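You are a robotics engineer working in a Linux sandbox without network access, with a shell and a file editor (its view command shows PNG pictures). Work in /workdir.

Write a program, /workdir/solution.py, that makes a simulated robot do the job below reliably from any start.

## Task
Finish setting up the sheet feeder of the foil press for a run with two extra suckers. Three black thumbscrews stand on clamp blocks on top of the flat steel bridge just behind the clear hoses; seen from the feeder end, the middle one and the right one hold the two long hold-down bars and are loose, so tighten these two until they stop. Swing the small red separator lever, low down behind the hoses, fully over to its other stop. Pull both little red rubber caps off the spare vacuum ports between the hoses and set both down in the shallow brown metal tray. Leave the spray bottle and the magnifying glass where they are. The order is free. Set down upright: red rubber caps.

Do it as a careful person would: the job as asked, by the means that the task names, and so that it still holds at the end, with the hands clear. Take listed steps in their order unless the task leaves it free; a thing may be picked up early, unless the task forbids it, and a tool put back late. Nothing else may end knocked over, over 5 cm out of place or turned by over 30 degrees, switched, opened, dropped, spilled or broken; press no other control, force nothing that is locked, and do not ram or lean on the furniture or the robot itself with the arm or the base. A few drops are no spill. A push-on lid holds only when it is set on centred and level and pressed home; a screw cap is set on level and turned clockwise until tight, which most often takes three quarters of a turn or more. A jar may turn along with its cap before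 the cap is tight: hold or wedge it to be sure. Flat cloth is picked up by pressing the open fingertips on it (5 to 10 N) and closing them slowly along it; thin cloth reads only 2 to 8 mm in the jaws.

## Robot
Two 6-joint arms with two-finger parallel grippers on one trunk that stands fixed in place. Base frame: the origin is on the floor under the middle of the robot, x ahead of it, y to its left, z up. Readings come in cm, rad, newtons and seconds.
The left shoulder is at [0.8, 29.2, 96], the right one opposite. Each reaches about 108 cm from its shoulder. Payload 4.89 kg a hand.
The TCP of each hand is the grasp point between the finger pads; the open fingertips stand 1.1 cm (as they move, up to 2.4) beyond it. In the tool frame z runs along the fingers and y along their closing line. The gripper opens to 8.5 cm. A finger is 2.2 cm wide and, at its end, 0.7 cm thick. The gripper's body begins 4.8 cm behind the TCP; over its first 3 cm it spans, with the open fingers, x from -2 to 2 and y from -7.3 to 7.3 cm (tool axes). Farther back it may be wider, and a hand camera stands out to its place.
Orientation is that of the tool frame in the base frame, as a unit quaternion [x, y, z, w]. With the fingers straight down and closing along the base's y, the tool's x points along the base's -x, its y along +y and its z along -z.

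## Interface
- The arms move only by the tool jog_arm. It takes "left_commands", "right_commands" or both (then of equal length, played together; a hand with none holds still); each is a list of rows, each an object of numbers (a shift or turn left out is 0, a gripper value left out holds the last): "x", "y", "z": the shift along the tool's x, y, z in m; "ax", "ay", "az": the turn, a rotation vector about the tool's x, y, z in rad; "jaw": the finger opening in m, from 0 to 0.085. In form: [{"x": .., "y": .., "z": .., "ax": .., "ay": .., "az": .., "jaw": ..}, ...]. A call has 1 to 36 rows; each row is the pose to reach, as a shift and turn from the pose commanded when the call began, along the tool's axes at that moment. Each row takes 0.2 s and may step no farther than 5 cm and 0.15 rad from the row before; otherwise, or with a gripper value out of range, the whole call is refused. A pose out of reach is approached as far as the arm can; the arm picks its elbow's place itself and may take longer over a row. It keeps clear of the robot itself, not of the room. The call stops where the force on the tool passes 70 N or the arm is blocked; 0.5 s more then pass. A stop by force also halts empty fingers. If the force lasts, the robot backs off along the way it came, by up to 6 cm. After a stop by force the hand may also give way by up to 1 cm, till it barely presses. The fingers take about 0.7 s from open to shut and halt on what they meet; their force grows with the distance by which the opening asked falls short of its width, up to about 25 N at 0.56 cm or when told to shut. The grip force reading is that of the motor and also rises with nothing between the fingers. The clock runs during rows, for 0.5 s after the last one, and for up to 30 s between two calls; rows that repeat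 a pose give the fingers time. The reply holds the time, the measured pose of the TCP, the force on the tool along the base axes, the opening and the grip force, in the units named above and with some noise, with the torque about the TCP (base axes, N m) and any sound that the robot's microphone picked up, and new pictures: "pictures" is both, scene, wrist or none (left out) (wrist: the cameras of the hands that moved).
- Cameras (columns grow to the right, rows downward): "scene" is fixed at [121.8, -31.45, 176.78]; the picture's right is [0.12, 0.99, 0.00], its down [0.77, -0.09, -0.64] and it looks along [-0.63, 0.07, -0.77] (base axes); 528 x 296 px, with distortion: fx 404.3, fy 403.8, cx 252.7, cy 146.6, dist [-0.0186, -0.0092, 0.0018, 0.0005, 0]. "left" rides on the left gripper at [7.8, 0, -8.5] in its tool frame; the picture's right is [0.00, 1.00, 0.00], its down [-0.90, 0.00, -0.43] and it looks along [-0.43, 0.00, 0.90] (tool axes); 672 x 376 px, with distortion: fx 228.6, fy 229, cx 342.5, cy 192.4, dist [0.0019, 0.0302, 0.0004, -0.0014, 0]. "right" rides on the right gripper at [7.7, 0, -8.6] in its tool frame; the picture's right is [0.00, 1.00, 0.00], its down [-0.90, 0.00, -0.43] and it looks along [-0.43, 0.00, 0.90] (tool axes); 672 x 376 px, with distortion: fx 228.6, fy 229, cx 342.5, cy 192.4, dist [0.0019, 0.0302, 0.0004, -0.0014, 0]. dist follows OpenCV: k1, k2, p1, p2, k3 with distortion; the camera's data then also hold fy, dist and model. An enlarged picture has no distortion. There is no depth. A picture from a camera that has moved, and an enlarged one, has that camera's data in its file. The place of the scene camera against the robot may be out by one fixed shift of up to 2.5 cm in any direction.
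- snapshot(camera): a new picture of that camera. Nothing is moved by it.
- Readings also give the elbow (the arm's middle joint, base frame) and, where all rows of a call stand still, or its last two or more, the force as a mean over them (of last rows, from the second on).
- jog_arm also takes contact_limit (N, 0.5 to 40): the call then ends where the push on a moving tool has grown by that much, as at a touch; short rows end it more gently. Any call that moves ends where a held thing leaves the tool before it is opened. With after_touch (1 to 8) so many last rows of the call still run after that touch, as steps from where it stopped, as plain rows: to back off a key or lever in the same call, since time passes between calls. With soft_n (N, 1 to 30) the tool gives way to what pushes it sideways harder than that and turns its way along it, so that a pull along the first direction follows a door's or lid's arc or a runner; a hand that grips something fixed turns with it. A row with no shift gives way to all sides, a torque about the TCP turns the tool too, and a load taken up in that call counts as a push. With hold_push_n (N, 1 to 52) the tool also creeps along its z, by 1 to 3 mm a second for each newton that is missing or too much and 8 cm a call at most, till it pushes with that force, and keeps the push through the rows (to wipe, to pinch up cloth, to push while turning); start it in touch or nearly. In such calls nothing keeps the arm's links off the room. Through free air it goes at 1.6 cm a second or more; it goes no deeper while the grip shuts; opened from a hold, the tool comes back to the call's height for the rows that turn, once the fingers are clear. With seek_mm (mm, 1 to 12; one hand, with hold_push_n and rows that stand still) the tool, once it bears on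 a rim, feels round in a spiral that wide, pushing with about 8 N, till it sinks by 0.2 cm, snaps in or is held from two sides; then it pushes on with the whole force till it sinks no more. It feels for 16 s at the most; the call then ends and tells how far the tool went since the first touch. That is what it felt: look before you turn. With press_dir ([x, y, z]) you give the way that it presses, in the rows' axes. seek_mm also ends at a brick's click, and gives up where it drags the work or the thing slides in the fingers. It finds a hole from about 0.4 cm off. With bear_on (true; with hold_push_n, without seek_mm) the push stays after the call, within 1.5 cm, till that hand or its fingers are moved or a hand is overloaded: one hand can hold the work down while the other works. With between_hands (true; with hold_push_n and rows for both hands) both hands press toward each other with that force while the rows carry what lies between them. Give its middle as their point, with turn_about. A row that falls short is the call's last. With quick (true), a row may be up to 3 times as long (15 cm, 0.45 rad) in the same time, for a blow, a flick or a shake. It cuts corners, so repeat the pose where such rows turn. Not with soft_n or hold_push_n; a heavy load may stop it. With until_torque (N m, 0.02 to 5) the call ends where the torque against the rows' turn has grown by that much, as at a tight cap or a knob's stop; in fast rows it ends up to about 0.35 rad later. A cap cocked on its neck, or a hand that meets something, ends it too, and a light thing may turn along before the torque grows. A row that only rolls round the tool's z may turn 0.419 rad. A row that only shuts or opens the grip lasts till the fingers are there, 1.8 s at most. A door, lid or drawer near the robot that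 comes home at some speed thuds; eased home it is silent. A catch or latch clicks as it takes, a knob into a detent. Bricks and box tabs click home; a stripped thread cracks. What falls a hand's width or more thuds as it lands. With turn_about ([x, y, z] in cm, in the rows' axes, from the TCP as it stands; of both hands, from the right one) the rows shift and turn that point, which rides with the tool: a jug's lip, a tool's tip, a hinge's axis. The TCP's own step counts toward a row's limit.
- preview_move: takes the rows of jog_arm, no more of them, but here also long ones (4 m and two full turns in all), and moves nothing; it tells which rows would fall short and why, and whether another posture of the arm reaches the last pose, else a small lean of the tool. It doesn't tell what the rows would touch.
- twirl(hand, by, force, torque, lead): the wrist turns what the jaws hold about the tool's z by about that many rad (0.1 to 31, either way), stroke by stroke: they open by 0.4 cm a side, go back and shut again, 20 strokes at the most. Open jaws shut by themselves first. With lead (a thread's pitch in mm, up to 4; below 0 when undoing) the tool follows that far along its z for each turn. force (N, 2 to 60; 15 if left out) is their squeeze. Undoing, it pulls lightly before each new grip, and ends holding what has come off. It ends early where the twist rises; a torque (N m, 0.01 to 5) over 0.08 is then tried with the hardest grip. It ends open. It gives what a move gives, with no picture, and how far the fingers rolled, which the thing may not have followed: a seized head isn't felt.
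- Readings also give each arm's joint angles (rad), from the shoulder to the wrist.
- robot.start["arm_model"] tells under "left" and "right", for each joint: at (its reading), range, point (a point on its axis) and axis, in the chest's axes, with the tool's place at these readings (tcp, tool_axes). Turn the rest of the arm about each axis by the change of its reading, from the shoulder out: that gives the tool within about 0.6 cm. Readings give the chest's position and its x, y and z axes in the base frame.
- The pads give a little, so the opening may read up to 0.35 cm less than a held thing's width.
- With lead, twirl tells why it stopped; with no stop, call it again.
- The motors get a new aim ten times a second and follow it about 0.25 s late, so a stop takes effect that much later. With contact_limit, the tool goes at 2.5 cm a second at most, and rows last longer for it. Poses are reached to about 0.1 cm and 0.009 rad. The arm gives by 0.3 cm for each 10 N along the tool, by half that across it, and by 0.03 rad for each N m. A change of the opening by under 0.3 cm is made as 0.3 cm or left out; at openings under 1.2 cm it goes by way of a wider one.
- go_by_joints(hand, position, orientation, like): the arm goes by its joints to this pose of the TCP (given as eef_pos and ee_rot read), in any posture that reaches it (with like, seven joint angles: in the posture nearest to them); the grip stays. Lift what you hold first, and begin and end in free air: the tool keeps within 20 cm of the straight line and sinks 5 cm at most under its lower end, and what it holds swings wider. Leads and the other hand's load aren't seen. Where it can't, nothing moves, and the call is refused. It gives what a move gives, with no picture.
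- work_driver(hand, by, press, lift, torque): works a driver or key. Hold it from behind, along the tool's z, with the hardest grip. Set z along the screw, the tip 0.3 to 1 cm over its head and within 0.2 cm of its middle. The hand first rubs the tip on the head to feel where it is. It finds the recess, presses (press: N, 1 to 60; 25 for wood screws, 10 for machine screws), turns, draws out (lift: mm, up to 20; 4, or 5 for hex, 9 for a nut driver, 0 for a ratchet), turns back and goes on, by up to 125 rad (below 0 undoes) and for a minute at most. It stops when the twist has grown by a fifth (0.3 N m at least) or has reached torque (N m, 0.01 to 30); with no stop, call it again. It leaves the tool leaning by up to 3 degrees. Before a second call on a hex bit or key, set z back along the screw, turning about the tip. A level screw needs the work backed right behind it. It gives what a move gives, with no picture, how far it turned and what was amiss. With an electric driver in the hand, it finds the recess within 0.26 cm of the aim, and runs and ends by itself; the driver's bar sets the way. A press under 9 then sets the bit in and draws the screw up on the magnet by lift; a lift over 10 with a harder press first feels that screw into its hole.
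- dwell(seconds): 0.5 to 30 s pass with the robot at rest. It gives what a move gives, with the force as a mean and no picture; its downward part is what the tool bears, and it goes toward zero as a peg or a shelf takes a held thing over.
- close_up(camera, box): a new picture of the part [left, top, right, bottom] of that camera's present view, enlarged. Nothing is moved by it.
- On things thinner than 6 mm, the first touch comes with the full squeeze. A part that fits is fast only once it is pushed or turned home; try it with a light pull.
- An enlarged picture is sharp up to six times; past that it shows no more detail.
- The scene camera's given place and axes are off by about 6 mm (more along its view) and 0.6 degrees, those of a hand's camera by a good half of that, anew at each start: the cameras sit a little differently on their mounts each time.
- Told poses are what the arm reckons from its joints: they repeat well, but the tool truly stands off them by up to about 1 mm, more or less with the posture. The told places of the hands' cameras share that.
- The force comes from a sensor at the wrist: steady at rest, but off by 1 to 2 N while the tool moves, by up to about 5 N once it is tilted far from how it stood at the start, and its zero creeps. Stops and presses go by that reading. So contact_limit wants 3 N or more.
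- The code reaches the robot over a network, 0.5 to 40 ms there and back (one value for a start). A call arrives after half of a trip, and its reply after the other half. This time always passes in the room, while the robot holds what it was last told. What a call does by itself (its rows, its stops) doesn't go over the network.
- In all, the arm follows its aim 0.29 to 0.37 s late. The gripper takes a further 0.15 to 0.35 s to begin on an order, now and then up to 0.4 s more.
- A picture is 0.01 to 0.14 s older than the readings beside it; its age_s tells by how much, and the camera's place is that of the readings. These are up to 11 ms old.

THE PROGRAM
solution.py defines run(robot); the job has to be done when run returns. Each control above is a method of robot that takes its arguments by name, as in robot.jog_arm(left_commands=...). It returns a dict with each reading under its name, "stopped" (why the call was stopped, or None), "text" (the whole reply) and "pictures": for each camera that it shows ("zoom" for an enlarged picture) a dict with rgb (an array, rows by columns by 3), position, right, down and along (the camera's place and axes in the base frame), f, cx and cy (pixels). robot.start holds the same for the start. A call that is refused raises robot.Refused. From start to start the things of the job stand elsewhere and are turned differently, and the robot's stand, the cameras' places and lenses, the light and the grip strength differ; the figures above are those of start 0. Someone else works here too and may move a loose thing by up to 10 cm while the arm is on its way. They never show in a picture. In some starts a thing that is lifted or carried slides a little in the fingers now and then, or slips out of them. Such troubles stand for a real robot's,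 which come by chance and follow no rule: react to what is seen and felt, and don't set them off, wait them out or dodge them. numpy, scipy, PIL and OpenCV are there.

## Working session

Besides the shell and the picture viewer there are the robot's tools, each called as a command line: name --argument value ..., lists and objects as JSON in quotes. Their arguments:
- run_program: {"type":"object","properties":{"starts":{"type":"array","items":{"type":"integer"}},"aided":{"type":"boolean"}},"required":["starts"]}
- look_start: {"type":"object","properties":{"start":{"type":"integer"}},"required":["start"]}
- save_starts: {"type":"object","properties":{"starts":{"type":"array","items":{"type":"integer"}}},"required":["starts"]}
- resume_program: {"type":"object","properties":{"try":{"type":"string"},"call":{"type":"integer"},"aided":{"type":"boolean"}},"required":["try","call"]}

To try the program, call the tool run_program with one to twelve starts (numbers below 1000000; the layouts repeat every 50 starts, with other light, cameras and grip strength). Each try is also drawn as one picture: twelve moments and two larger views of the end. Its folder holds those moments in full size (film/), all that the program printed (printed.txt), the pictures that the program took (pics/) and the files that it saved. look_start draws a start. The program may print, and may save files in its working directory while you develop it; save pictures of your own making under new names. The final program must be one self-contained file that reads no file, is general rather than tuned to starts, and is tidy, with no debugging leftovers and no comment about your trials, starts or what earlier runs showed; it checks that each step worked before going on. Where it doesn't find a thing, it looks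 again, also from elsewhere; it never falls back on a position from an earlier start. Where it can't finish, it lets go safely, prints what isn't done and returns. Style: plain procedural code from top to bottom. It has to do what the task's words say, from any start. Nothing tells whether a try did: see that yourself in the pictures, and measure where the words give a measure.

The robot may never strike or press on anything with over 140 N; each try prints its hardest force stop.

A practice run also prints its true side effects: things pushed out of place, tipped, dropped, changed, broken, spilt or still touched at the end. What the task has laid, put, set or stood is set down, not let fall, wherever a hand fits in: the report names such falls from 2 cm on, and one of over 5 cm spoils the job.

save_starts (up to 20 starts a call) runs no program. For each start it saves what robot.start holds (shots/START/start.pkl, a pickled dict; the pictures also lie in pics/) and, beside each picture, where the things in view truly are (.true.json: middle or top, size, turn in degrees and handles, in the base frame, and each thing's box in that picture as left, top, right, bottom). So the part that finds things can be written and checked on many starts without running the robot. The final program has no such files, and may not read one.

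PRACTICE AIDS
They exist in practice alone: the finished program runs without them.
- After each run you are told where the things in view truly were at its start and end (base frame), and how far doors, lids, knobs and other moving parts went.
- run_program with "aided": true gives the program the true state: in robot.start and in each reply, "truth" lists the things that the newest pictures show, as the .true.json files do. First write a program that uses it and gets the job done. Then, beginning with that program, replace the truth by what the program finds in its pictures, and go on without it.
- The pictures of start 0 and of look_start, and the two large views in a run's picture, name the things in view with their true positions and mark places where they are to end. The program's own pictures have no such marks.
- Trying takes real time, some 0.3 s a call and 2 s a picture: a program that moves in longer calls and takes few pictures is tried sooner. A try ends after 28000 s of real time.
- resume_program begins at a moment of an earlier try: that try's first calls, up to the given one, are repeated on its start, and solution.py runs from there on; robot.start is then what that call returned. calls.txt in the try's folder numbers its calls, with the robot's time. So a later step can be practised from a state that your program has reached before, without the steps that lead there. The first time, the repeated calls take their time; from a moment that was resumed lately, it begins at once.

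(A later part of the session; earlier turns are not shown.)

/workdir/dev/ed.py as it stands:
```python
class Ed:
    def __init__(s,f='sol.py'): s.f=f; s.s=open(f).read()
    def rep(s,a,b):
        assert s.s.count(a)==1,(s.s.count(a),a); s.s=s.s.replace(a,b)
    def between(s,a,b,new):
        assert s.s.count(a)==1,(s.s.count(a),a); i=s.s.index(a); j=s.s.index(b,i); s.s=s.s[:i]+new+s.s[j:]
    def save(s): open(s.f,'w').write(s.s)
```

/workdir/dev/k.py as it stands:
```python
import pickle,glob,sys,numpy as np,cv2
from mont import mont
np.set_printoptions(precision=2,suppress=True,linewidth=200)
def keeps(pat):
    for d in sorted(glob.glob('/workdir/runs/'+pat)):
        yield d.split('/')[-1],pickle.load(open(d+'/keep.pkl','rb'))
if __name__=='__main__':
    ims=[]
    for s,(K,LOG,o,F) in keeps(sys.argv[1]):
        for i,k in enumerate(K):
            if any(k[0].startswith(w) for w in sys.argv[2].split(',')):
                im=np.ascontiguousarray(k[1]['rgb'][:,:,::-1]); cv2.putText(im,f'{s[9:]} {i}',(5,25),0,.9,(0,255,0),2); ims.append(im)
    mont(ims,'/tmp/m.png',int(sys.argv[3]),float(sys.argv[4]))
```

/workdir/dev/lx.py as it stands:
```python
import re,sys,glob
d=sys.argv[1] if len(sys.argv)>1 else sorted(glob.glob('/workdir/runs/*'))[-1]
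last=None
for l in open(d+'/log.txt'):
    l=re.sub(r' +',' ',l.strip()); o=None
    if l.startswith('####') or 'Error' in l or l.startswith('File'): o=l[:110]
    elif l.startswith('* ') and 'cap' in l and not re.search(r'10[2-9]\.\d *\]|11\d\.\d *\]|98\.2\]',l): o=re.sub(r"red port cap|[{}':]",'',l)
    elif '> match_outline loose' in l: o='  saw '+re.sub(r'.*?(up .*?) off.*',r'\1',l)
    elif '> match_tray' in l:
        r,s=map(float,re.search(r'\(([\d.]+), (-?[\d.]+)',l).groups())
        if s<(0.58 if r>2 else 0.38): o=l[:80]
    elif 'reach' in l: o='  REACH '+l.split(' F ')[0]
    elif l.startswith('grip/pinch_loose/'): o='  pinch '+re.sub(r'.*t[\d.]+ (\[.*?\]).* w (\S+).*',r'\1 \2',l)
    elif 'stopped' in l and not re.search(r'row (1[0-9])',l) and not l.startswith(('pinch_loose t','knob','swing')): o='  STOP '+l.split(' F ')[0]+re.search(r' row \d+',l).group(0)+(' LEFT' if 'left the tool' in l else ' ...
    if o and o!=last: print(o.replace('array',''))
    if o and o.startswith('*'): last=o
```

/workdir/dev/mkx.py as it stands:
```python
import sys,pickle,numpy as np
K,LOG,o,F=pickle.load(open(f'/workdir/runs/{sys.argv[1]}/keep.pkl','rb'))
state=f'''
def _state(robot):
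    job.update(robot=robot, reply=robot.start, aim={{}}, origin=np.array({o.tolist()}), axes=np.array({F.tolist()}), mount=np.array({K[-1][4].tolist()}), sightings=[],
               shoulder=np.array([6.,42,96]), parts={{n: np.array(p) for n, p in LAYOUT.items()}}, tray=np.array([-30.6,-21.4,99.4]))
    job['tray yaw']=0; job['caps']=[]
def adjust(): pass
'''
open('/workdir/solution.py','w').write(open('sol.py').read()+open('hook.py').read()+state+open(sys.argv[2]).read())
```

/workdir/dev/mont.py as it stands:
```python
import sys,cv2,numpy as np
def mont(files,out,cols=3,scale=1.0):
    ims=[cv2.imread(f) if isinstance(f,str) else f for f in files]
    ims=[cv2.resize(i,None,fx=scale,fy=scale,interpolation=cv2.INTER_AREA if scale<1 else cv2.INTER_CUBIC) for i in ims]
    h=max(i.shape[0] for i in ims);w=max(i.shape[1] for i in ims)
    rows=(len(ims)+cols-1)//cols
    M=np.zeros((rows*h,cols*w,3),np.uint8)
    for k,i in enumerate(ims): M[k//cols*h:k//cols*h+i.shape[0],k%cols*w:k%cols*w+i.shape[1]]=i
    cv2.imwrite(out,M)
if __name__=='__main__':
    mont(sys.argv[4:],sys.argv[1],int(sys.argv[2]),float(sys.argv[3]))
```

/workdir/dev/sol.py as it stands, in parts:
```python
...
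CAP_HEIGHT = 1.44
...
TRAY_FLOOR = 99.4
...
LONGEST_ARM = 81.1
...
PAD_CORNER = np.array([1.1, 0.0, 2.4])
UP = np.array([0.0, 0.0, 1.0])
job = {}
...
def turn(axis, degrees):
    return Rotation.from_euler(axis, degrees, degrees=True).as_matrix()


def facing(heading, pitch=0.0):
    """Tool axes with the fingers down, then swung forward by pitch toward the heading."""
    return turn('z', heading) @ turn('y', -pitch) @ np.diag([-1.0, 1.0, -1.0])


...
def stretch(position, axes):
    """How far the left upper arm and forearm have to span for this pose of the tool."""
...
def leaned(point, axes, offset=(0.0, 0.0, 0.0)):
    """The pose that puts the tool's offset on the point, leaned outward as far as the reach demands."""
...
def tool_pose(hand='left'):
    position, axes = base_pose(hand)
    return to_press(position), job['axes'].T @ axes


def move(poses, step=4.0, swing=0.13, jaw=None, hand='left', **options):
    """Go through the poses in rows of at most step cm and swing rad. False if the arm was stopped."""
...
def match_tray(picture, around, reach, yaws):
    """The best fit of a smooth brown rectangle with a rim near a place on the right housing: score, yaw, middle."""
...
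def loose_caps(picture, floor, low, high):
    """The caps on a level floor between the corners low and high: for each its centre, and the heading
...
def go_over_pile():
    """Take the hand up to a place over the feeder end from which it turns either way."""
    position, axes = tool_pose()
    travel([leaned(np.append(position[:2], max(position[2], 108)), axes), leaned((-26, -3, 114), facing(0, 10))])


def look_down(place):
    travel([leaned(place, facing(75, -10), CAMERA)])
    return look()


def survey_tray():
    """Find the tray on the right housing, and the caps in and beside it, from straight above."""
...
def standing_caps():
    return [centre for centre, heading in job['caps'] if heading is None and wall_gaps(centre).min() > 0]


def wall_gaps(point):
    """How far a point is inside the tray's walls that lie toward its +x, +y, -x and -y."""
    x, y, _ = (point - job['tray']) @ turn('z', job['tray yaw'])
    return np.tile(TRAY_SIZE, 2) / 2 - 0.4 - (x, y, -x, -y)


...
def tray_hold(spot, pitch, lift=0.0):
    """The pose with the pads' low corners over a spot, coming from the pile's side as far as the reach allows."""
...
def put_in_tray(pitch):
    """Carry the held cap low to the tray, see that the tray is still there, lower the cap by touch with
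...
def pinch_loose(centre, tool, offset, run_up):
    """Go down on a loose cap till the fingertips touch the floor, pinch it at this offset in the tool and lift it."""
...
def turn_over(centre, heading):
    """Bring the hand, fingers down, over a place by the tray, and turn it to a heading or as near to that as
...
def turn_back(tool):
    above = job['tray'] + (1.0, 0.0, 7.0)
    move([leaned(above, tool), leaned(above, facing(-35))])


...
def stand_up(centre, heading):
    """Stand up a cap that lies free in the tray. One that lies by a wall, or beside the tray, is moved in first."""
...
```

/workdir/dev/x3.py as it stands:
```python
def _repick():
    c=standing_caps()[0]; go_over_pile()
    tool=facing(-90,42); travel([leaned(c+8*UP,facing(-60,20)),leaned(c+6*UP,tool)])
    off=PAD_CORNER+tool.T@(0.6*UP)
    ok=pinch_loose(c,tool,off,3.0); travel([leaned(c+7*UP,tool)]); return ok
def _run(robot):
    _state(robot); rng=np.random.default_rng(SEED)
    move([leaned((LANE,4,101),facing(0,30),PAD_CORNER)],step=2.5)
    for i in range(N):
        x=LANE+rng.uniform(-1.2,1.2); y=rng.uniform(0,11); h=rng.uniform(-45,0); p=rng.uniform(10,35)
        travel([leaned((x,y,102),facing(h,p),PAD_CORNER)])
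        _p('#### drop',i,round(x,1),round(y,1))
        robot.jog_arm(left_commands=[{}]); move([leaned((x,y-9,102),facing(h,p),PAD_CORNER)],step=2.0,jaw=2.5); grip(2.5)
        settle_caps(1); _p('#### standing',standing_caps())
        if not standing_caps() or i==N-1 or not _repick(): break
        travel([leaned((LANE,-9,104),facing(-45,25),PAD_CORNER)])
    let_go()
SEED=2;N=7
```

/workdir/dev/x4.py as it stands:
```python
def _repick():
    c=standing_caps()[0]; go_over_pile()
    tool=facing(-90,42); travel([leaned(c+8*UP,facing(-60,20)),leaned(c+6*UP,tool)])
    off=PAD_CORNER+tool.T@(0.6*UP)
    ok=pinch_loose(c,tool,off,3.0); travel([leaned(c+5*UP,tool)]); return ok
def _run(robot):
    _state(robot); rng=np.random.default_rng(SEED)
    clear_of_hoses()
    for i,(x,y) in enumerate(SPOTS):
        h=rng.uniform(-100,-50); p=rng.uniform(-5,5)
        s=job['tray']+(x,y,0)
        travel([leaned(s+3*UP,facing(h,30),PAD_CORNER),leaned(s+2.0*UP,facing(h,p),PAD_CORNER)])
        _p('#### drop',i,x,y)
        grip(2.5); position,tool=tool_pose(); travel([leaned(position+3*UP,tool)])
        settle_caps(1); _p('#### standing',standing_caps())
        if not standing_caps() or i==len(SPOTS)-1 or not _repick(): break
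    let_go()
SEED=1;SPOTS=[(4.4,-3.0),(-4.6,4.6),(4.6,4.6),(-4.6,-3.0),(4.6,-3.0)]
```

View /tmp/m.png

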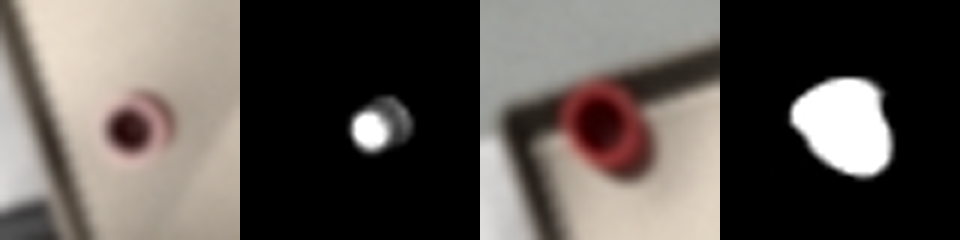

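```bash
cd /workdir/dev; python - <<'E'
from ed import Ed
e=Ed()
e.between('def survey_tray():','def standing_caps','''def survey_tray(expected=0):
    """Find the tray on the right housing, and the caps in and beside it, from straight above.
    Look again from elsewhere while the tray or an expected cap is missing."""
    go_over_pile()
    found, job['caps'] = False, []
    for place in ((-30, -21, 122), (-27, -17, 127), (-34, -15, 125), (-22, -18, 124)):
        picture = look_down(place)
        score, yaw, middle = match_tray(picture, (-26, -22), 15.0, range(-88, 92, 4))
        if score < 0.52:
            continue
        if not found:
            found, job['tray'], job['tray yaw'] = True, middle, yaw
            if np.linalg.norm(middle[:2] - place[:2]) > 3.0:
                picture = look_down((max(middle[0], -31), middle[1], 123))
        job['caps'] = max(job['caps'], loose_caps(picture, TRAY_FLOOR, (-40, -29), (-13, -14)), key=len)
        if len(job['caps']) >= expected:
            break
    return found


''')
e.rep("if not survey_tray() or len(standing_caps()) >= count:","if not survey_tray(count) or len(standing_caps()) >= count:")
e.rep('''            return
    survey_tray()
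''','''            return
    survey_tray(count)
''')
e.rep('''    position = tool_pose()[0] + 3.2 * inward
    move([(position, tool), (position + 2.0 * UP, tool)], step=0.3)
''','''    position = tool_pose()[0] - 0.12 * UP
    move([(position, tool), (position + 3.2 * inward, tool), (position + 3.2 * inward + 2.0 * UP, tool)], step=0.3)
''')
e.rep('''def tray_hold(spot, pitch, lift=0.0):
    """The pose with the pads' low corners over a spot, coming from the pile's side as far as the reach allows."""''','''def tray_hold(spot, pitch, lift, offset=PAD_CORNER):
    """The pose with the tool's offset over a spot, coming from the pile's side as far as the reach allows."""''')
e.rep("if stretch(spot + 2.0 * UP - tool @ PAD_CORNER, tool) < LONGEST_ARM:","if stretch(spot + 2.0 * UP - tool @ offset, tool) < LONGEST_ARM:")
e.rep("return leaned(spot + lift * UP, tool, PAD_CORNER)","return leaned(spot + lift * UP, tool, offset)")
e.rep("def put_in_tray(pitch):","def put_in_tray(pitch, offset=PAD_CORNER):")
e.rep("move([tray_hold(spot, pitch, 3.0), tray_hold(spot, pitch, 1.4)], step=1.5)","move([tray_hold(spot, pitch, lift, offset) for lift in (3.0, 1.4)], step=1.5)")
e.rep("move([tray_hold(spot, pitch, -0.8)], step=0.1","move([tray_hold(spot, pitch, -0.8, offset)], step=0.1")
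e.rep('''    if held:
        put_in_tray(72 if free else 0)
''','''    if held and free:
        put_in_tray(72)
    elif held:
        put_in_tray(0, (offset[0], 0.0, PAD_CORNER[2]))
''')
e.rep("for _ in range(7):\n        if not survey","for _ in range(9):\n        if not survey")
e.save()
E
sed -i 's/^SEED=.*/SEED=1;SPOTS=[(4.6,-3.0),(4.6,4.6),(-4.6,-3.0),(-4.6,4.6),(0,0)]/' x4.py; python mkx.py 017_start1100 x4.py
```

```text
(no output)
```

resume_program --try "017_start1100" --call 101 --aided true

```text
start 1100: the program ran to its end; ended at 1070 s after 416 calls; force stops 0; side effects: none; picture: runs/023_start1100/film.png
truly, at the start (base frame, cm): near left bar thumbscrew middle [89.6, 1.0, 96.8], turned to 60.0 degrees (shut 0.0, open 120.0); red separator lever middle [81.0, -10.5, 92.6], turned to 0.0 degrees (shut 0.0, open 40.0); near right bar thumbscrew middle [89.6, -9.5, 96.9], turned to 60.0 degrees (shut 0.0, open 120.0); right red port cap middle [74.0, -4.8, 98.2], turned -91.0 degrees; shallow parts tray top [59.0, -31.0, 99.4], turned -90.0 degrees; left red port cap middle [74.0, 2.4, 98.2], turned -91.0 degrees; spray bottle middle [43.6, -45.5, 101.5], turned 5.0 degrees; magnifying glass middle [44.0, -62.0, 88.9], turned -85.0 degrees; shallow parts tray middle [59.0, -31.0, 99.7], turned -90.0 degrees; spray bottle trigger middle [40.0, -45.8, 110.5], turned to -0.0 degrees (shut 0.0, open 20.0); right sucker hose middle [75.6, -12.9, 101.6]; main vacuum hose middle [78.9, -24.5, 101.3]; middle sucker hose middle [75.7, -2.3, 102.2]; air blast knob middle [80.0, -37.9, 94.2], turned to 0.0 degrees (shut -120.0, open 120.0); ruler middle [68.0, -45.0, 88.1], turned -1.0 degrees; blank cream card middle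 [69.4, -4.0, 87.0], its own corners [[58.9, 10.9, 87.0], [58.9, -18.8, 87.0], [79.9, -18.8, 87.0], [79.9, 10.9, 87.0]], 100% lying open
truly, at the end (base frame, cm): near left bar thumbscrew middle [89.6, 1.0, 96.8], turned to -0.0 degrees (shut 0.0, open 120.0); red separator lever middle [81.9, -10.5, 92.2], turned to 40.0 degrees (shut 0.0, open 40.0); near right bar thumbscrew middle [89.6, -9.5, 96.9], turned to -0.0 degrees (shut 0.0, open 120.0); right red port cap middle [61.2, -32.0, 100.2], turned -100.0 degrees; shallow parts tray top [60.1, -30.9, 99.4], turned -89.0 degrees; spray bottle middle [43.6, -45.5, 101.5], turned 5.0 degrees; magnifying glass middle [44.0, -62.0, 88.9], turned -85.0 degrees; shallow parts tray middle [60.1, -30.9, 99.7], turned -89.0 degrees; spray bottle trigger middle [40.0, -45.8, 110.5], turned to -0.0 degrees (shut 0.0, open 20.0); main vacuum hose middle [78.9, -24.5, 101.3]; right sucker hose middle [75.6, -12.9, 101.6]; middle sucker hose middle [75.7, -2.3, 102.2]; air blast knob middle [80.0, -37.9, 94.2], turned to 0.0 degrees (shut -120.0, open 120.0); sheet gap knob middle [89.0, -26.2, 97.3], turned to 0.0 degrees (shut 0.0, open 180.0); ruler middle [68.0, -45.0, 88.1], turned -1.0 degrees; left sucker hose middle [75.7, 7.6, 101.2]
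truly, parts that move: near left bar thumbscrew turns from 0 (shut) to 120 (open) degrees: 60 at the start, -0 to 60 on the way, -0 at the end; red separator lever turns from 0 (shut) to 40 (open) degrees: 0 at the start, 0 to 40 on the way, 40 at the end; near right bar thumbscrew turns from 0 (shut) to 120 (open) degrees: 60 at the start, -0 to 60 on the way, -0 at the end; spray bottle trigger turns from 0 (shut) to 20 (open) degrees: -0 at the start, -0 to -0 on the way, -0 at the end; air blast knob turns from -120 (shut) to 120 (open) degrees: 0 at the start, 0 to 0 on the way, 0 at the end; sucker carriage slides from 0 (shut) to 50 (open) mm: -0 at the start, -0 to -0 on the way, -0 at the end; sucker bar slides from 0 (shut) to 8 (open) mm: -0.2 at the start, -0.2 to -0.2 on the way, -0.2 at the end; pile table slides from 0 (shut) to -100 (open) mm: -0 at the start, -0 to -0 on the way, -0 at the end
```

```bash
cd /workdir/dev; python lx.py; grep "parts tray" $(ls -d ../runs/* | tail -1)/log.txt | uniq | cut -c1-100 | tail -3
```

```text
#### drop 0 4.6 -3.0
* right  [-25.8 -24.4 100.1] tilt 1, yaw -169.0
  saw up 0.76 lie 0.43 flip 0.41 at [-25.85 -24.55 99.9 ] #0 0.76
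#### standing [([-25.91, -24.46, 100.12])]
#### drop 1 4.6 4.6
* right  [-26. -18.2 100.1] tilt 97, yaw 179.0
  saw up 0.54 lie 0.74 flip 0.68 at [-26.06 -18.14 99.9 ] #28 0.74
  REACH turn_over/stand_up t219.7 [-27.52 -16.26 112.1 ]
  STOP pinch_loose/stand_up/settle_caps t225.9 [-26.33 -18.66 102.29] row 9
  pinch [-26.32 -18.67 102.35] 1.51
  pinch [-26.32 -18.68 102.35] 1.24
  pinch [-26.32 -18.67 102.35] 1.07
* right  [-32.7 -19.8 100.1] tilt 95, yaw 39.0
  saw up 0.55 lie 0.76 flip 0.70 at [-32.73 -19.87 99.9 ] #14 0.76
  pinch [-33.08 -19.28 102.16] 1.45
  pinch [-33.08 -19.28 102.16] 1.15
  pinch [-33.08 -19.28 102.16] 1.05
* right  [-28.7 -22.4 100.2] tilt 1, yaw 178.0
  saw up 0.77 lie 0.41 flip 0.40 at [-28.78 -22.5 99.9 ] #0 0.77
#### standing [([-28.81, -22.43, 100.12])]
#### drop 2 -4.6 -3.0
* right  [-34.8 -25.7 100. ] tilt 97, yaw 177.0
  saw up 0.50 lie 0.76 flip 0.71 at [-34.84 -25.75 99.9 ] #28 0.76
  STOP roll_out/settle_caps t359.8 [-35.55 -25.33 102.84] row 22
  REACH roll_out/settle_caps t363.1 [-32.57 -25.2 102.89]
* right  [-32.4 -25.3 100. ] tilt 97, yaw -4.0
  saw up 0.55 lie 0.75 flip 0.71 at [-32.51 -25.27 99.9 ] #28 0.75
  STOP pinch_loose/stand_up/settle_caps t386.8 [-32.74 -24. 102.21] row 8
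  pinch [-32.77 -23.99 102.33] 1.47
  pinch [-32.77 -23.99 102.33] 1.15
  pinch [-32.77 -23.99 102.33] 1.01
  STOP put_in_tray/stand_up/settle_caps t404.4 [-32.86 -18.74 102.75] row 7
* right  [-32.4 -19.5 100.1] tilt 97, yaw 39.0
  saw up 0.54 lie 0.75 flip 0.68 at [-32.56 -19.45 99.9 ] #32 0.75
  pinch [-32.35 -19.65 102.17] 1.47
  pinch [-32.35 -19.65 102.17] 1.15
  pinch [-32.35 -19.65 102.17] 1.05
* right  [-27.9 -23.1 103. ] tilt 84, yaw 39.0
* right  [-28.3 -22.2 100.2] tilt 1, yaw 1.0
  saw up 0.77 lie 0.41 flip 0.40 at [-28.35 -22.22 99.9 ] #0 0.77
#### standing [([-28.4 , -22.17, 100.12])]
#### drop 3 -4.6 4.6
* right  [-33.7 -17.9 100.2] tilt 97, yaw 32.0
  saw up 0.53 lie 0.74 flip 0.69 at [-33.87 -17.9 99.9 ] #31 0.74
  STOP pinch_loose/stand_up/settle_caps t503.9 [-33.89 -18.72 102.57] row 7
  pinch [-33.89 -18.71 102.63] 1.51
  pinch [-33.89 -18.7 102.64] 1.24
  pinch [-33.91 -18.68 102.99] 0.0
  STOP pinch_loose/stand_up/settle_caps t511.1 [-33.95 -18.65 104.84] row 3 LEFT
* right  [-34. -18.1 100.1] tilt 93, yaw -2.0
  saw up 0.48 lie 0.75 flip 0.69 at [-34.1 -18.02 99.9 ] #28 0.75
  REACH roll_out/settle_caps t541.6 [-31.54 -17.88 103.1 ]
* right  [-32.3 -18. 100.1] tilt 94, yaw 178.0
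  saw up 0.49 lie 0.75 flip 0.69 at [-32.39 -17.95 99.9 ] #28 0.75
  REACH pinch_loose/stand_up t564.3 [-32.49 -18.37 106.08]
  pinch [-32.46 -18.71 102.11] 1.47
  pinch [-32.46 -18.71 102.11] 1.2
  pinch [-32.46 -18.7 102.11] 1.05
  REACH pinch_loose/stand_up/settle_caps t577.3 [-32.59 -18.65 103.23]
* right  [-32.5 -19.7 100.1] tilt 95, yaw 39.0
  saw up 0.55 lie 0.76 flip 0.69 at [-32.52 -19.84 99.9 ] #14 0.76
  STOP pinch_loose/stand_up/settle_caps t617.6 [-32.95 -19.28 102.08] row 9
  pinch [-32.96 -19.29 102.17] 1.51
  pinch [-32.95 -19.29 102.17] 1.24
  pinch [-32.95 -19.29 102.17] 1.01
* right  [-28.4 -22.2 100.2] tilt 1, yaw 180.0
  saw up 0.77 lie 0.41 flip 0.40 at [-28.45 -22.29 99.9 ] #0 0.77
#### standing [([-28.5 , -22.22, 100.12])]
#### drop 4 0 0
* right  [-29.8 -22.8 100. ] tilt 93, yaw -175.0
  saw up 0.59 lie 0.75 flip 0.68 at [-29.87 -22.75 99.9 ] #29 0.75
  STOP pinch_loose/stand_up/settle_caps t697.3 [-30.11 -22.86 102.2 ] row 9
  pinch [-30.09 -22.85 102.29] 1.51
  pinch [-30.1 -22.85 102.29] 1.24
  pinch [-30.1 -22.85 102.3 ] 1.07
* right  [-28.3 -23.6 100. ] tilt 93, yaw 174.0
  saw up 0.58 lie 0.74 flip 0.68 at [-28.32 -23.64 99.9 ] #28 0.74
  STOP pinch_loose/stand_up/settle_caps t740.0 [-28.67 -23.58 102.29] row 8
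  pinch [-28.67 -23.6 102.39] 1.45
  pinch [-28.67 -23.6 102.4 ] 1.15
  pinch [-28.66 -23.6 102.41] 1.05
* right  [-28.5 -23.7 100. ] tilt 93, yaw 165.0
  saw up 0.55 lie 0.74 flip 0.68 at [-28.52 -23.7 99.9 ] #27 0.74
  STOP pinch_loose/stand_up/settle_caps t782.6 [-29.01 -23.65 102.33] row 7
  pinch [-28.99 -23.66 102.42] 1.47
  pinch [-28.99 -23.66 102.42] 1.2
  pinch [-28.99 -23.66 102.42] 1.01
* right  [-28.4 -23.5 100. ] tilt 93, yaw 172.0
  saw up 0.57 lie 0.74 flip 0.68 at [-28.42 -23.53 99.9 ] #27 0.74
  STOP pinch_loose/stand_up/settle_caps t824.8 [-28.93 -23.54 102.33] row 7
  pinch [-28.94 -23.54 102.44] 1.47
  pinch [-28.94 -23.54 102.45] 1.15
  pinch [-28.93 -23.54 102.47] 1.01
* right  [-28. -23.7 100. ] tilt 93, yaw 165.0
  saw up 0.55 lie 0.74 flip 0.68 at [-28.04 -23.64 99.9 ] #27 0.74
  STOP pinch_loose/stand_up/settle_caps t867.1 [-28.62 -23.65 102.33] row 8
  pinch [-28.58 -23.66 102.43] 1.45
  pinch [-28.58 -23.66 102.43] 1.15
  pinch [-28.58 -23.66 102.43] 1.05
* right  [-28.8 -23.7 100. ] tilt 92, yaw 91.0
  saw up 0.60 lie 0.75 flip 0.69 at [-28.89 -23.67 99.9 ] #28 0.75
  STOP pinch_loose/stand_up/settle_caps t908.3 [-29.32 -23.61 102.28] row 7
  pinch [-29.31 -23.6 102.37] 1.51
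  pinch [-29.31 -23.59 102.38] 1.2
  pinch [-29.32 -23.59 102.38] 1.05
* right  [-28.6 -23.5 100. ] tilt 92, yaw 91.0
  saw up 0.60 lie 0.74 flip 0.68 at [-28.64 -23.53 99.9 ] #28 0.74
  STOP pinch_loose/stand_up/settle_caps t950.8 [-29. -23.55 102.29] row 8
  pinch [-28.99 -23.55 102.39] 1.51
  pinch [-28.99 -23.55 102.39] 1.2
  pinch [-28.99 -23.55 102.39] 1.07
* right  [-28.3 -23.6 100. ] tilt 92, yaw 88.0
  saw up 0.58 lie 0.73 flip 0.67 at [-28.39 -23.6 99.9 ] #27 0.73
  STOP pinch_loose/stand_up/settle_caps t992.6 [-28.92 -23.56 102.35] row 7
  pinch [-28.89 -23.55 102.41] 1.45
  pinch [-28.89 -23.55 102.42] 1.15
  pinch [-28.88 -23.55 102.42] 1.05
* right  [-28.5 -23.7 100. ] tilt 92, yaw 84.0
  saw up 0.56 lie 0.74 flip 0.67 at [-28.51 -23.72 99.9 ] #27 0.74
  STOP pinch_loose/stand_up/settle_caps t1035.7 [-28.98 -23.66 102.33] row 7
  pinch [-28.98 -23.68 102.4 ] 1.51
  pinch [-28.98 -23.68 102.4 ] 1.2
  pinch [-28.98 -23.68 102.4 ] 1.01
* right  [-28.3 -22.5 100.2] tilt 1, yaw -100.0
  saw up 0.76 lie 0.41 flip 0.40 at [-28.31 -22.62 99.9 ] #0 0.76
#### standing [([-28.37, -22.56, 100.12])]
      * shallow parts tray [-29.3 -21.4  99.7] {'tilt': 1, 'yaw': -89.0}
      * shallow parts tray [-29.3 -21.4  99.7] {'tilt': 1, 'yaw': -90.0}
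      * shallow parts tray [-29.4 -21.4  99.7] {'tilt': 1, 'yaw': -89.0}
```

```bash
cd /workdir/dev; python - <<'E'
from ed import Ed
e=Ed()
e.between('def stand_up(centre, heading):','def settle_caps','''def stand_up(centre, heading):
    """Pinch a lying cap from above and tip it up onto its open end. One that lies by a wall, or points
    away at the end of the reach, is first laid down anew in the free part of the tray."""
    gaps = wall_gaps(centre)
    offset, pitch = (PAD_CORNER[0] + 0.1 - CAP_HEIGHT / 2, 0.0, 2.0), 72
    if gaps.min() < 2.3:
        heading = job['tray yaw'] + 90 * np.argmin(gaps) + (0 if gaps.min() > 0 else 180)
        offset, pitch = (-0.8, 0.0, 2.1), 0
    elif leaned(centre + 3.0 * UP, facing(heading))[1][:, 2] @ turn('z', heading)[:, 0] > 0.1:
        heading, pitch = heading + 180, 0
    tool = turn_over(centre, heading)
    held = pinch_loose(centre, tool, offset, 3.0)
    turn_back(tool)
    if held:
        put_in_tray(pitch, PAD_CORNER if pitch else (offset[0], 0.0, PAD_CORNER[2]))


''')
e.save()
E
sed -i 's/^SEED=.*/SEED=1;SPOTS=[(0,0),(1,-1),(0,-2),(-1,0),(2,1)]/' x4.py; python mkx.py 017_start1100 x4.py
```

```text
(no output)
```

resume_program --try "017_start1100" --call 101 --aided true

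```text
start 1100: the program ran to its end; ended at 840 s after 305 calls; force stops 0; side effects: none; picture: runs/024_start1100/film.png
truly, at the start (base frame, cm): near left bar thumbscrew middle [89.6, 1.0, 96.8], turned to 60.0 degrees (shut 0.0, open 120.0); red separator lever middle [81.0, -10.5, 92.6], turned to 0.0 degrees (shut 0.0, open 40.0); near right bar thumbscrew middle [89.6, -9.5, 96.9], turned to 60.0 degrees (shut 0.0, open 120.0); right red port cap middle [74.0, -4.8, 98.2], turned -91.0 degrees; shallow parts tray top [59.0, -31.0, 99.4], turned -90.0 degrees; left red port cap middle [74.0, 2.4, 98.2], turned -91.0 degrees; spray bottle middle [43.6, -45.5, 101.5], turned 5.0 degrees; magnifying glass middle [44.0, -62.0, 88.9], turned -85.0 degrees; shallow parts tray middle [59.0, -31.0, 99.7], turned -90.0 degrees; spray bottle trigger middle [40.0, -45.8, 110.5], turned to -0.0 degrees (shut 0.0, open 20.0); right sucker hose middle [75.6, -12.9, 101.6]; main vacuum hose middle [78.9, -24.5, 101.3]; middle sucker hose middle [75.7, -2.3, 102.2]; air blast knob middle [80.0, -37.9, 94.2], turned to 0.0 degrees (shut -120.0, open 120.0); ruler middle [68.0, -45.0, 88.1], turned -1.0 degrees; blank cream card middle [69.4, -4.0, 87.0], its own corners [[58.9, 10.9, 87.0], [58.9, -18.8, 87.0], [79.9, -18.8, 87.0], [79.9, 10.9, 87.0]], 100% lying open
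truly, at the end (base frame, cm): near left bar thumbscrew middle [89.6, 1.0, 96.8], turned to -0.0 degrees (shut 0.0, open 120.0); red separator lever middle [81.9, -10.5, 92.2], turned to 40.0 degrees (shut 0.0, open 40.0); near right bar thumbscrew middle [89.6, -9.5, 96.9], turned to -0.0 degrees (shut 0.0, open 120.0); right red port cap middle [60.8, -32.2, 100.2], turned -152.0 degrees; shallow parts tray top [59.2, -31.4, 99.4], turned -90.0 degrees; spray bottle middle [43.6, -45.5, 101.5], turned 5.0 degrees; magnifying glass middle [44.0, -62.0, 88.9], turned -85.0 degrees; shallow parts tray middle [59.2, -31.4, 99.7], turned -90.0 degrees; spray bottle trigger middle [40.0, -45.8, 110.5], turned to -0.0 degrees (shut 0.0, open 20.0); main vacuum hose middle [78.9, -24.5, 101.3]; right sucker hose middle [75.6, -12.9, 101.6]; middle sucker hose middle [75.7, -2.3, 102.2]; air blast knob middle [80.0, -37.9, 94.2], turned to 0.0 degrees (shut -120.0, open 120.0); sheet gap knob middle [89.0, -26.2, 97.3], turned to 0.0 degrees (shut 0.0, open 180.0); ruler middle [68.0, -45.0, 88.1], turned -1.0 degrees; left sucker hose middle [75.7, 7.6, 101.2]
truly, parts that move: near left bar thumbscrew turns from 0 (shut) to 120 (open) degrees: 60 at the start, -0 to 60 on the way, -0 at the end; red separator lever turns from 0 (shut) to 40 (open) degrees: 0 at the start, 0 to 40 on the way, 40 at the end; near right bar thumbscrew turns from 0 (shut) to 120 (open) degrees: 60 at the start, -0 to 60 on the way, -0 at the end; spray bottle trigger turns from 0 (shut) to 20 (open) degrees: -0 at the start, -0 to -0 on the way, -0 at the end; air blast knob turns from -120 (shut) to 120 (open) degrees: 0 at the start, 0 to 0 on the way, 0 at the end; sucker carriage slides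 from 0 (shut) to 50 (open) mm: -0 at the start, -0 to -0 on the way, -0 at the end; sucker bar slides from 0 (shut) to 8 (open) mm: -0.2 at the start, -0.2 to -0.2 on the way, -0.2 at the end; pile table slides from 0 (shut) to -100 (open) mm: -0 at the start, -0 to -0 on the way, -0 at the end
```

```bash
cd /workdir/dev; python lx.py | grep -v "pinch \["; python mkx.py 017_start1100 x3.py
```

```text
#### drop 0 0 0
* right  [-31.2 -22.6 100. ] tilt 92, yaw 95.0
  saw up 0.57 lie 0.75 flip 0.68 at [-31.31 -22.63 99.9 ] #29 0.75
  STOP pinch_loose/stand_up/settle_caps t198.6 [-31.67 -21.83 102.17] row 8
* right  [-32.5 -19.6 100.1] tilt 90, yaw 34.0
  saw up 0.54 lie 0.75 flip 0.68 at [-32.58 -19.72 99.9 ] #14 0.75
  STOP pinch_loose/stand_up/settle_caps t245.0 [-32.96 -19.13 102.06] row 9
* right  [-28.8 -22.3 100.2] tilt 1, yaw -96.0
  saw up 0.77 lie 0.41 flip 0.40 at [-28.79 -22.37 99.9 ] #0 0.77
#### standing [([-28.84, -22.31, 100.12])]
#### drop 1 1 -1
* right  [-29.3 -23.8 100. ] tilt 92, yaw 89.0
  saw up 0.60 lie 0.74 flip 0.68 at [-29.41 -23.82 99.9 ] #28 0.74
  STOP pinch_loose/stand_up/settle_caps t329.5 [-29.78 -22.84 102.3 ] row 7
  STOP pinch_loose/stand_up/settle_caps t336.9 [-30.09 -22.34 104.59] row 3 LEFT
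* right  [-29.3 -24.1 100. ] tilt 98, yaw 35.0
  saw up 0.57 lie 0.76 flip 0.70 at [-29.41 -24.11 99.9 ] #29 0.76
  STOP pinch_loose/stand_up/settle_caps t363.3 [-29.89 -23.18 102.26] row 7
  STOP put_in_tray/stand_up/settle_caps t383.7 [-32.7 -20.03 102.84] row 8
* right  [-32.9 -20.1 100.1] tilt 90, yaw 34.0
  saw up 0.53 lie 0.75 flip 0.68 at [-32.93 -20.21 99.9 ] #14 0.75
* right  [-28.8 -22.4 100.2] tilt 1, yaw -94.0
  saw up 0.77 lie 0.41 flip 0.40 at [-28.81 -22.54 99.9 ] #0 0.77
#### standing [([-28.86, -22.46, 100.12])]
#### drop 2 0 -2
* right  [-30.1 -24.6 100. ] tilt 92, yaw 91.0
  saw up 0.60 lie 0.75 flip 0.68 at [-30.16 -24.57 99.9 ] #28 0.75
  STOP pinch_loose/stand_up/settle_caps t494.1 [-30.55 -23.61 102.29] row 7
  STOP put_in_tray/stand_up/settle_caps t512.5 [-32.49 -20. 102.92] row 6
* right  [-32.7 -20. 100.1] tilt 93, yaw 33.0
  saw up 0.56 lie 0.75 flip 0.69 at [-32.78 -20.12 99.9 ] #14 0.75
  STOP pinch_loose/stand_up/settle_caps t538.8 [-33.23 -19.57 102.07] row 9
* right  [-29.1 -22.7 100.2] tilt 1, yaw -116.0
  saw up 0.77 lie 0.41 flip 0.40 at [-29.16 -22.86 99.9 ] #0 0.77
#### standing [([-29.21, -22.76, 100.12])]
#### drop 3 -1 0
* right  [-31.5 -23.3 100. ] tilt 92, yaw 102.0
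  saw up 0.52 lie 0.75 flip 0.68 at [-31.55 -23.34 99.9 ] #31 0.75
  STOP pinch_loose/stand_up/settle_caps t624.6 [-32.04 -22.56 102.09] row 9
* right  [-33.1 -20.3 100.1] tilt 91, yaw 36.0
  saw up 0.53 lie 0.75 flip 0.68 at [-33.18 -20.39 99.9 ] #14 0.75
* right  [-28.8 -22.6 100.2] tilt 1, yaw -141.0
  saw up 0.76 lie 0.41 flip 0.40 at [-28.82 -22.68 99.9 ] #0 0.76
#### standing [([-28.86, -22.61, 100.12])]
#### drop 4 2 1
* right  [-27.8 -21.7 100. ] tilt 93, yaw -161.0
  saw up 0.57 lie 0.75 flip 0.69 at [-27.87 -21.69 99.9 ] #30 0.75
  STOP pinch_loose/stand_up/settle_caps t755.4 [-28.4 -20.82 102.19] row 8
  STOP put_in_tray/stand_up/settle_caps t775.5 [-32.89 -20.42 102.81] row 9
* right  [-33. -20.2 100.1] tilt 91, yaw 42.0
  saw up 0.54 lie 0.75 flip 0.68 at [-33.11 -20.26 99.9 ] #14 0.75
* right  [-28.7 -22.7 100.2] tilt 1, yaw -152.0
  saw up 0.76 lie 0.41 flip 0.40 at [-28.78 -22.75 99.9 ] #0 0.76
#### standing [([-28.83, -22.67, 100.12])]
```

resume_program --try "017_start1100" --call 101 --aided true

```text
start 1100: the program ran to its end; ended at 354 s after 93 calls; force stops 0; side effects: port right/cap was dropped, not set down; right red port cap was let fall 29 cm into its place; picture: runs/025_start1100/film.png
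truly, at the start (base frame, cm): near left bar thumbscrew middle [89.6, 1.0, 96.8], turned to 60.0 degrees (shut 0.0, open 120.0); red separator lever middle [81.0, -10.5, 92.6], turned to 0.0 degrees (shut 0.0, open 40.0); near right bar thumbscrew middle [89.6, -9.5, 96.9], turned to 60.0 degrees (shut 0.0, open 120.0); right red port cap middle [74.0, -4.8, 98.2], turned -91.0 degrees; shallow parts tray top [59.0, -31.0, 99.4], turned -90.0 degrees; left red port cap middle [74.0, 2.4, 98.2], turned -91.0 degrees; spray bottle middle [43.6, -45.5, 101.5], turned 5.0 degrees; magnifying glass middle [44.0, -62.0, 88.9], turned -85.0 degrees; shallow parts tray middle [59.0, -31.0, 99.7], turned -90.0 degrees; spray bottle trigger middle [40.0, -45.8, 110.5], turned to -0.0 degrees (shut 0.0, open 20.0); right sucker hose middle [75.6, -12.9, 101.6]; main vacuum hose middle [78.9, -24.5, 101.3]; middle sucker hose middle [75.7, -2.3, 102.2]; air blast knob middle [80.0, -37.9, 94.2], turned to 0.0 degrees (shut -120.0, open 120.0); ruler middle [68.0, -45.0, 88.1], turned -1.0 degrees; blank cream card middle [69.4, -4.0, 87.0], its own corners [[58.9, 10.9, 87.0], [58.9, -18.8, 87.0], [79.9, -18.8, 87.0], [79.9, 10.9, 87.0]], 100% lying open
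truly, at the end (base frame, cm): near left bar thumbscrew middle [89.6, 1.0, 96.8], turned to -0.0 degrees (shut 0.0, open 120.0); red separator lever middle [81.9, -10.5, 92.2], turned to 40.0 degrees (shut 0.0, open 40.0); near right bar thumbscrew middle [89.6, -9.5, 96.9], turned to -0.0 degrees (shut 0.0, open 120.0); right red port cap middle [51.4, -18.7, 71.7], turned 0.0 degrees; shallow parts tray top [59.0, -31.1, 99.4], turned -90.0 degrees; spray bottle middle [43.6, -45.5, 101.5], turned 5.0 degrees; magnifying glass middle [44.0, -62.0, 88.9], turned -85.0 degrees; middle sucker hose middle [75.7, -2.3, 102.2]; right sucker hose middle [75.6, -12.9, 101.6]; left sucker hose middle [75.7, 7.6, 101.2]; spray bottle trigger middle [40.0, -45.8, 110.5], turned to -0.0 degrees (shut 0.0, open 20.0); main vacuum hose middle [78.9, -24.5, 101.3]; grey sensor cable middle [81.5, 14.8, 99.1]; sucker carriage middle [75.2, -3.4, 90.2], slid to -0.0 (shut 0.0, open 5.0); sucker bar middle [74.8, -4.8, 89.8], slid to -0.02 (shut 0.0, open 0.8); spare clamp thumbscrew middle [89.6, 13.2, 96.9], turned to 0.0 degrees (shut 0.0, open 120.0)
truly, parts that move: near left bar thumbscrew turns from 0 (shut) to 120 (open) degrees: 60 at the start, -0 to 60 on the way, -0 at the end; red separator lever turns from 0 (shut) to 40 (open) degrees: 0 at the start, 0 to 40 on the way, 40 at the end; near right bar thumbscrew turns from 0 (shut) to 120 (open) degrees: 60 at the start, -0 to 60 on the way, -0 at the end; spray bottle trigger turns from 0 (shut) to 20 (open) degrees: -0 at the start, -0 to -0 on the way, -0 at the end; air blast knob turns from -120 (shut) to 120 (open) degrees: 0 at the start, 0 to 0 on the way, 0 at the end; sucker carriage slides from 0 (shut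) to 50 (open) mm: -0 at the start, -0 to -0 on the way, -0 at the end; sucker bar slides from 0 (shut) to 8 (open) mm: -0.2 at the start, -0.2 to -0.2 on the way, -0.2 at the end; pile table slides from 0 (shut) to -100 (open) mm: -0 at the start, -0 to -0 on the way, -0 at the end
```

```bash
cd /workdir/dev; python lx.py | grep -v "pinch \[.* 1\.[245]"
```

```text
#### drop 0 -25.4 3.3
* right  [-24.4 -0.3 87.6] tilt 96, yaw 175.0
> match_tray (15.0, 0.42, 0, ([-30.6, -21.2, 99.4])) 1.3s
  saw up 0.58 lie 0.68 flip 0.63 at [-24.47 -0.28 87.5 ] #28 0.68
  pinch [-24.68 -0.2 89.63] 1.36
  pinch [-24.68 -0.2 89.63] 1.36
* right  [-31.9 -20.6 100.1] tilt 95, yaw 122.0
  saw up 0.55 lie 0.76 flip 0.69 at [-31.95 -20.59 99.9 ] #23 0.76
  pinch [-32.51 -20.69 102.25] 1.05
* right  [-28.9 -22.2 100.2] tilt 1, yaw -130.0
  saw up 0.77 lie 0.40 flip 0.40 at [-29.01 -22.3 99.9 ] #0 0.77
#### standing [([-29.04, -22.24, 100.12])]
#### drop 1 -24.6 8.0
* right  [-38.1 -9.2 71.7] tilt 92, yaw 0.0
  saw up 0.18 lie 0.17 flip 0.16 at [-33.65 -15.47 99.9 ] #0 0.18
> match_tray (15.0, 0.48, 0, ([-30.4, -21.2, 99.4])) 1.5s
#### standing []
```

View /workdir/runs/025_start1100/film.png

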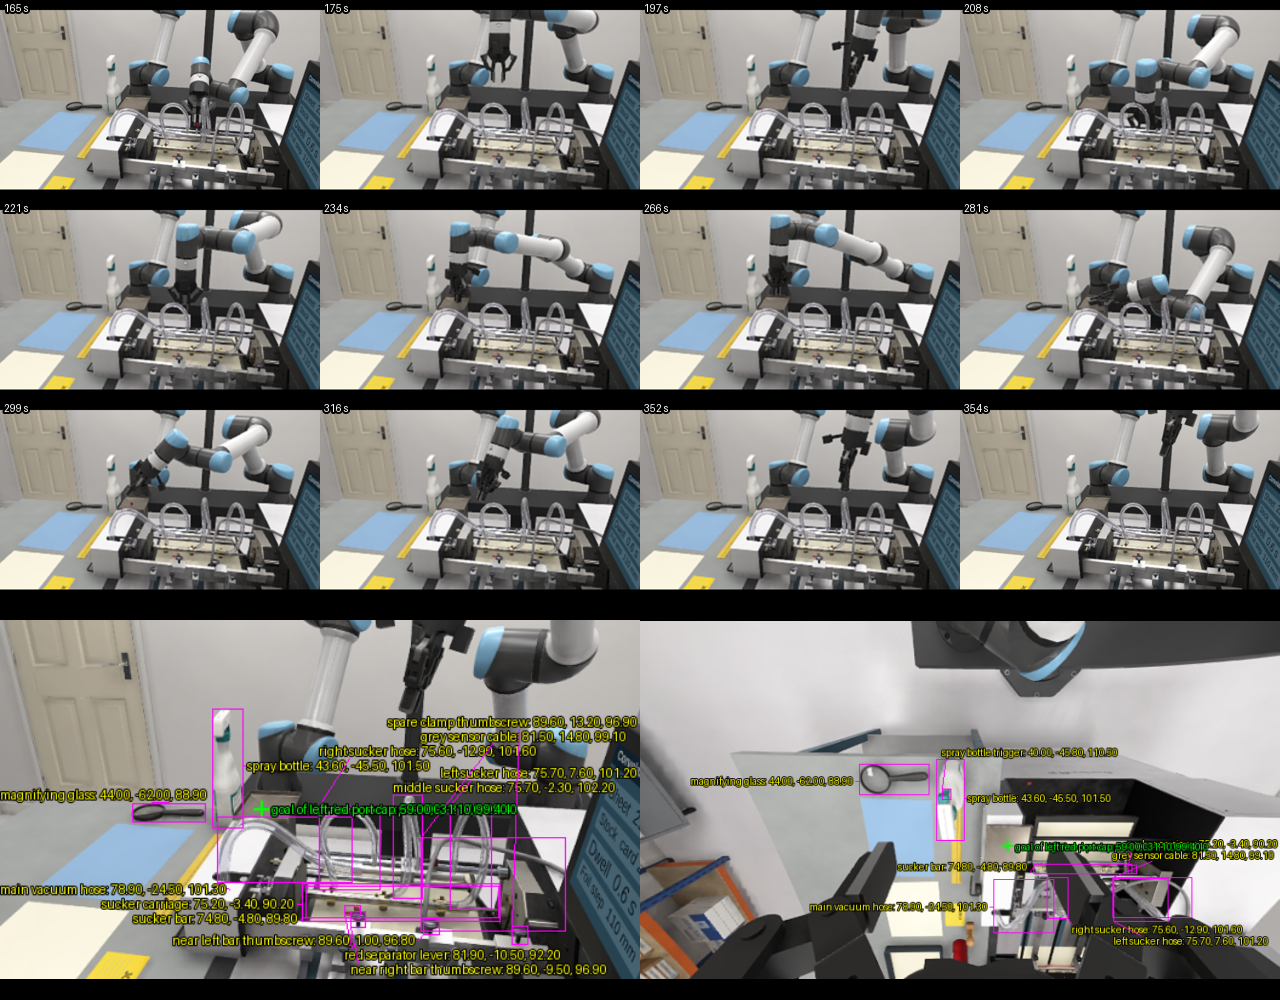

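```bash
cd /workdir/dev; python - <<'E'
from k import *
for s,(K,LOG,o,F) in keeps('025*'):
    ks=[k for k in K if 'fetch' in k[0] and k[0].startswith('look')][-3:]+[k for k in K if 'survey' in k[0] and k[0].startswith('look')][-2:-1]
    mont([np.ascontiguousarray(k[1]['rgb'][:,:,::-1]) for k in ks],'/tmp/m.png',2,1)
E
```

```text
(no output)
```

View /tmp/m.png

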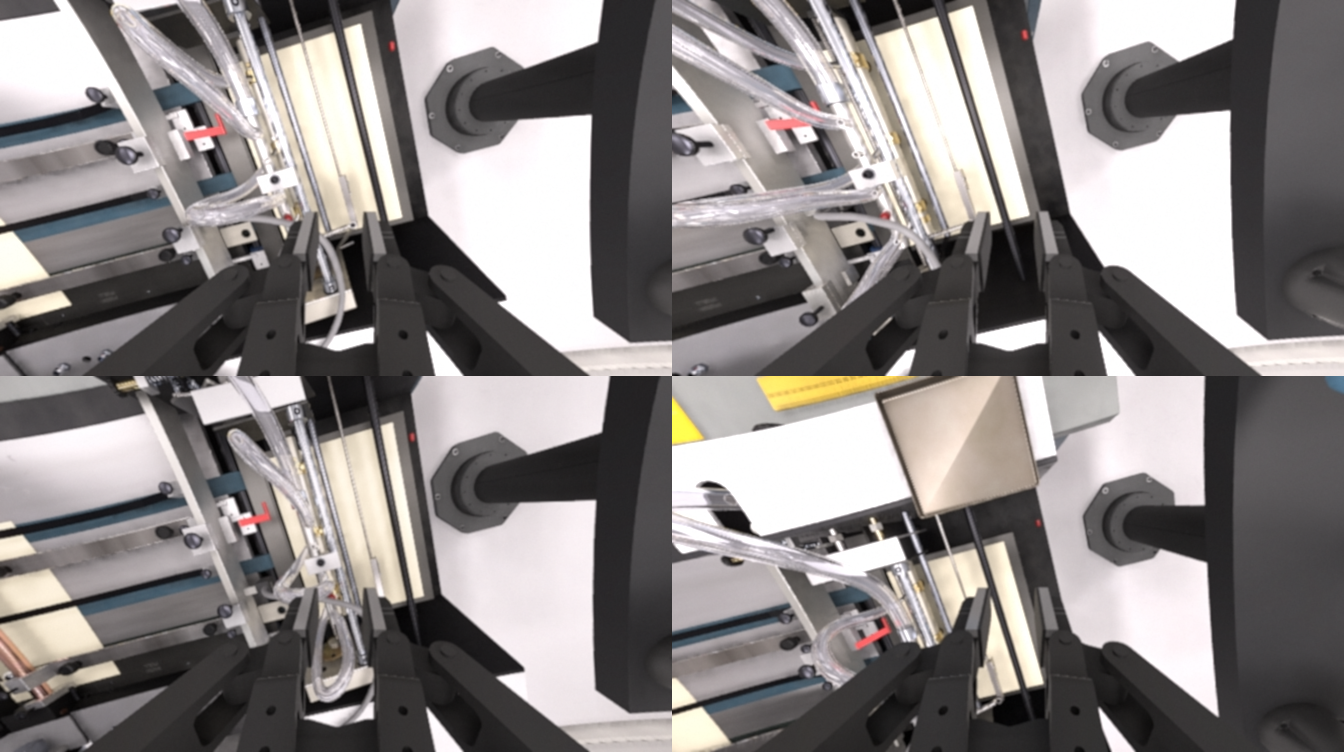

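```bash
cd /workdir/dev; python - <<'E'
from ed import Ed
e=Ed()
e.rep('''        score, yaw, middle = match_tray(picture, (-26, -22), 15.0, range(-88, 92, 4))
        if score < 0.52:
            continue
        if not found:
''','''        if not found:
            score, yaw, middle = match_tray(picture, (-26, -22), 15.0, range(-88, 92, 4))
            if score < 0.52:
                continue
''')
e.save()
E
cat sol.py hook.py > ../solution.py; cp sol.py sol_v3.py
```

```text
(no output)
```

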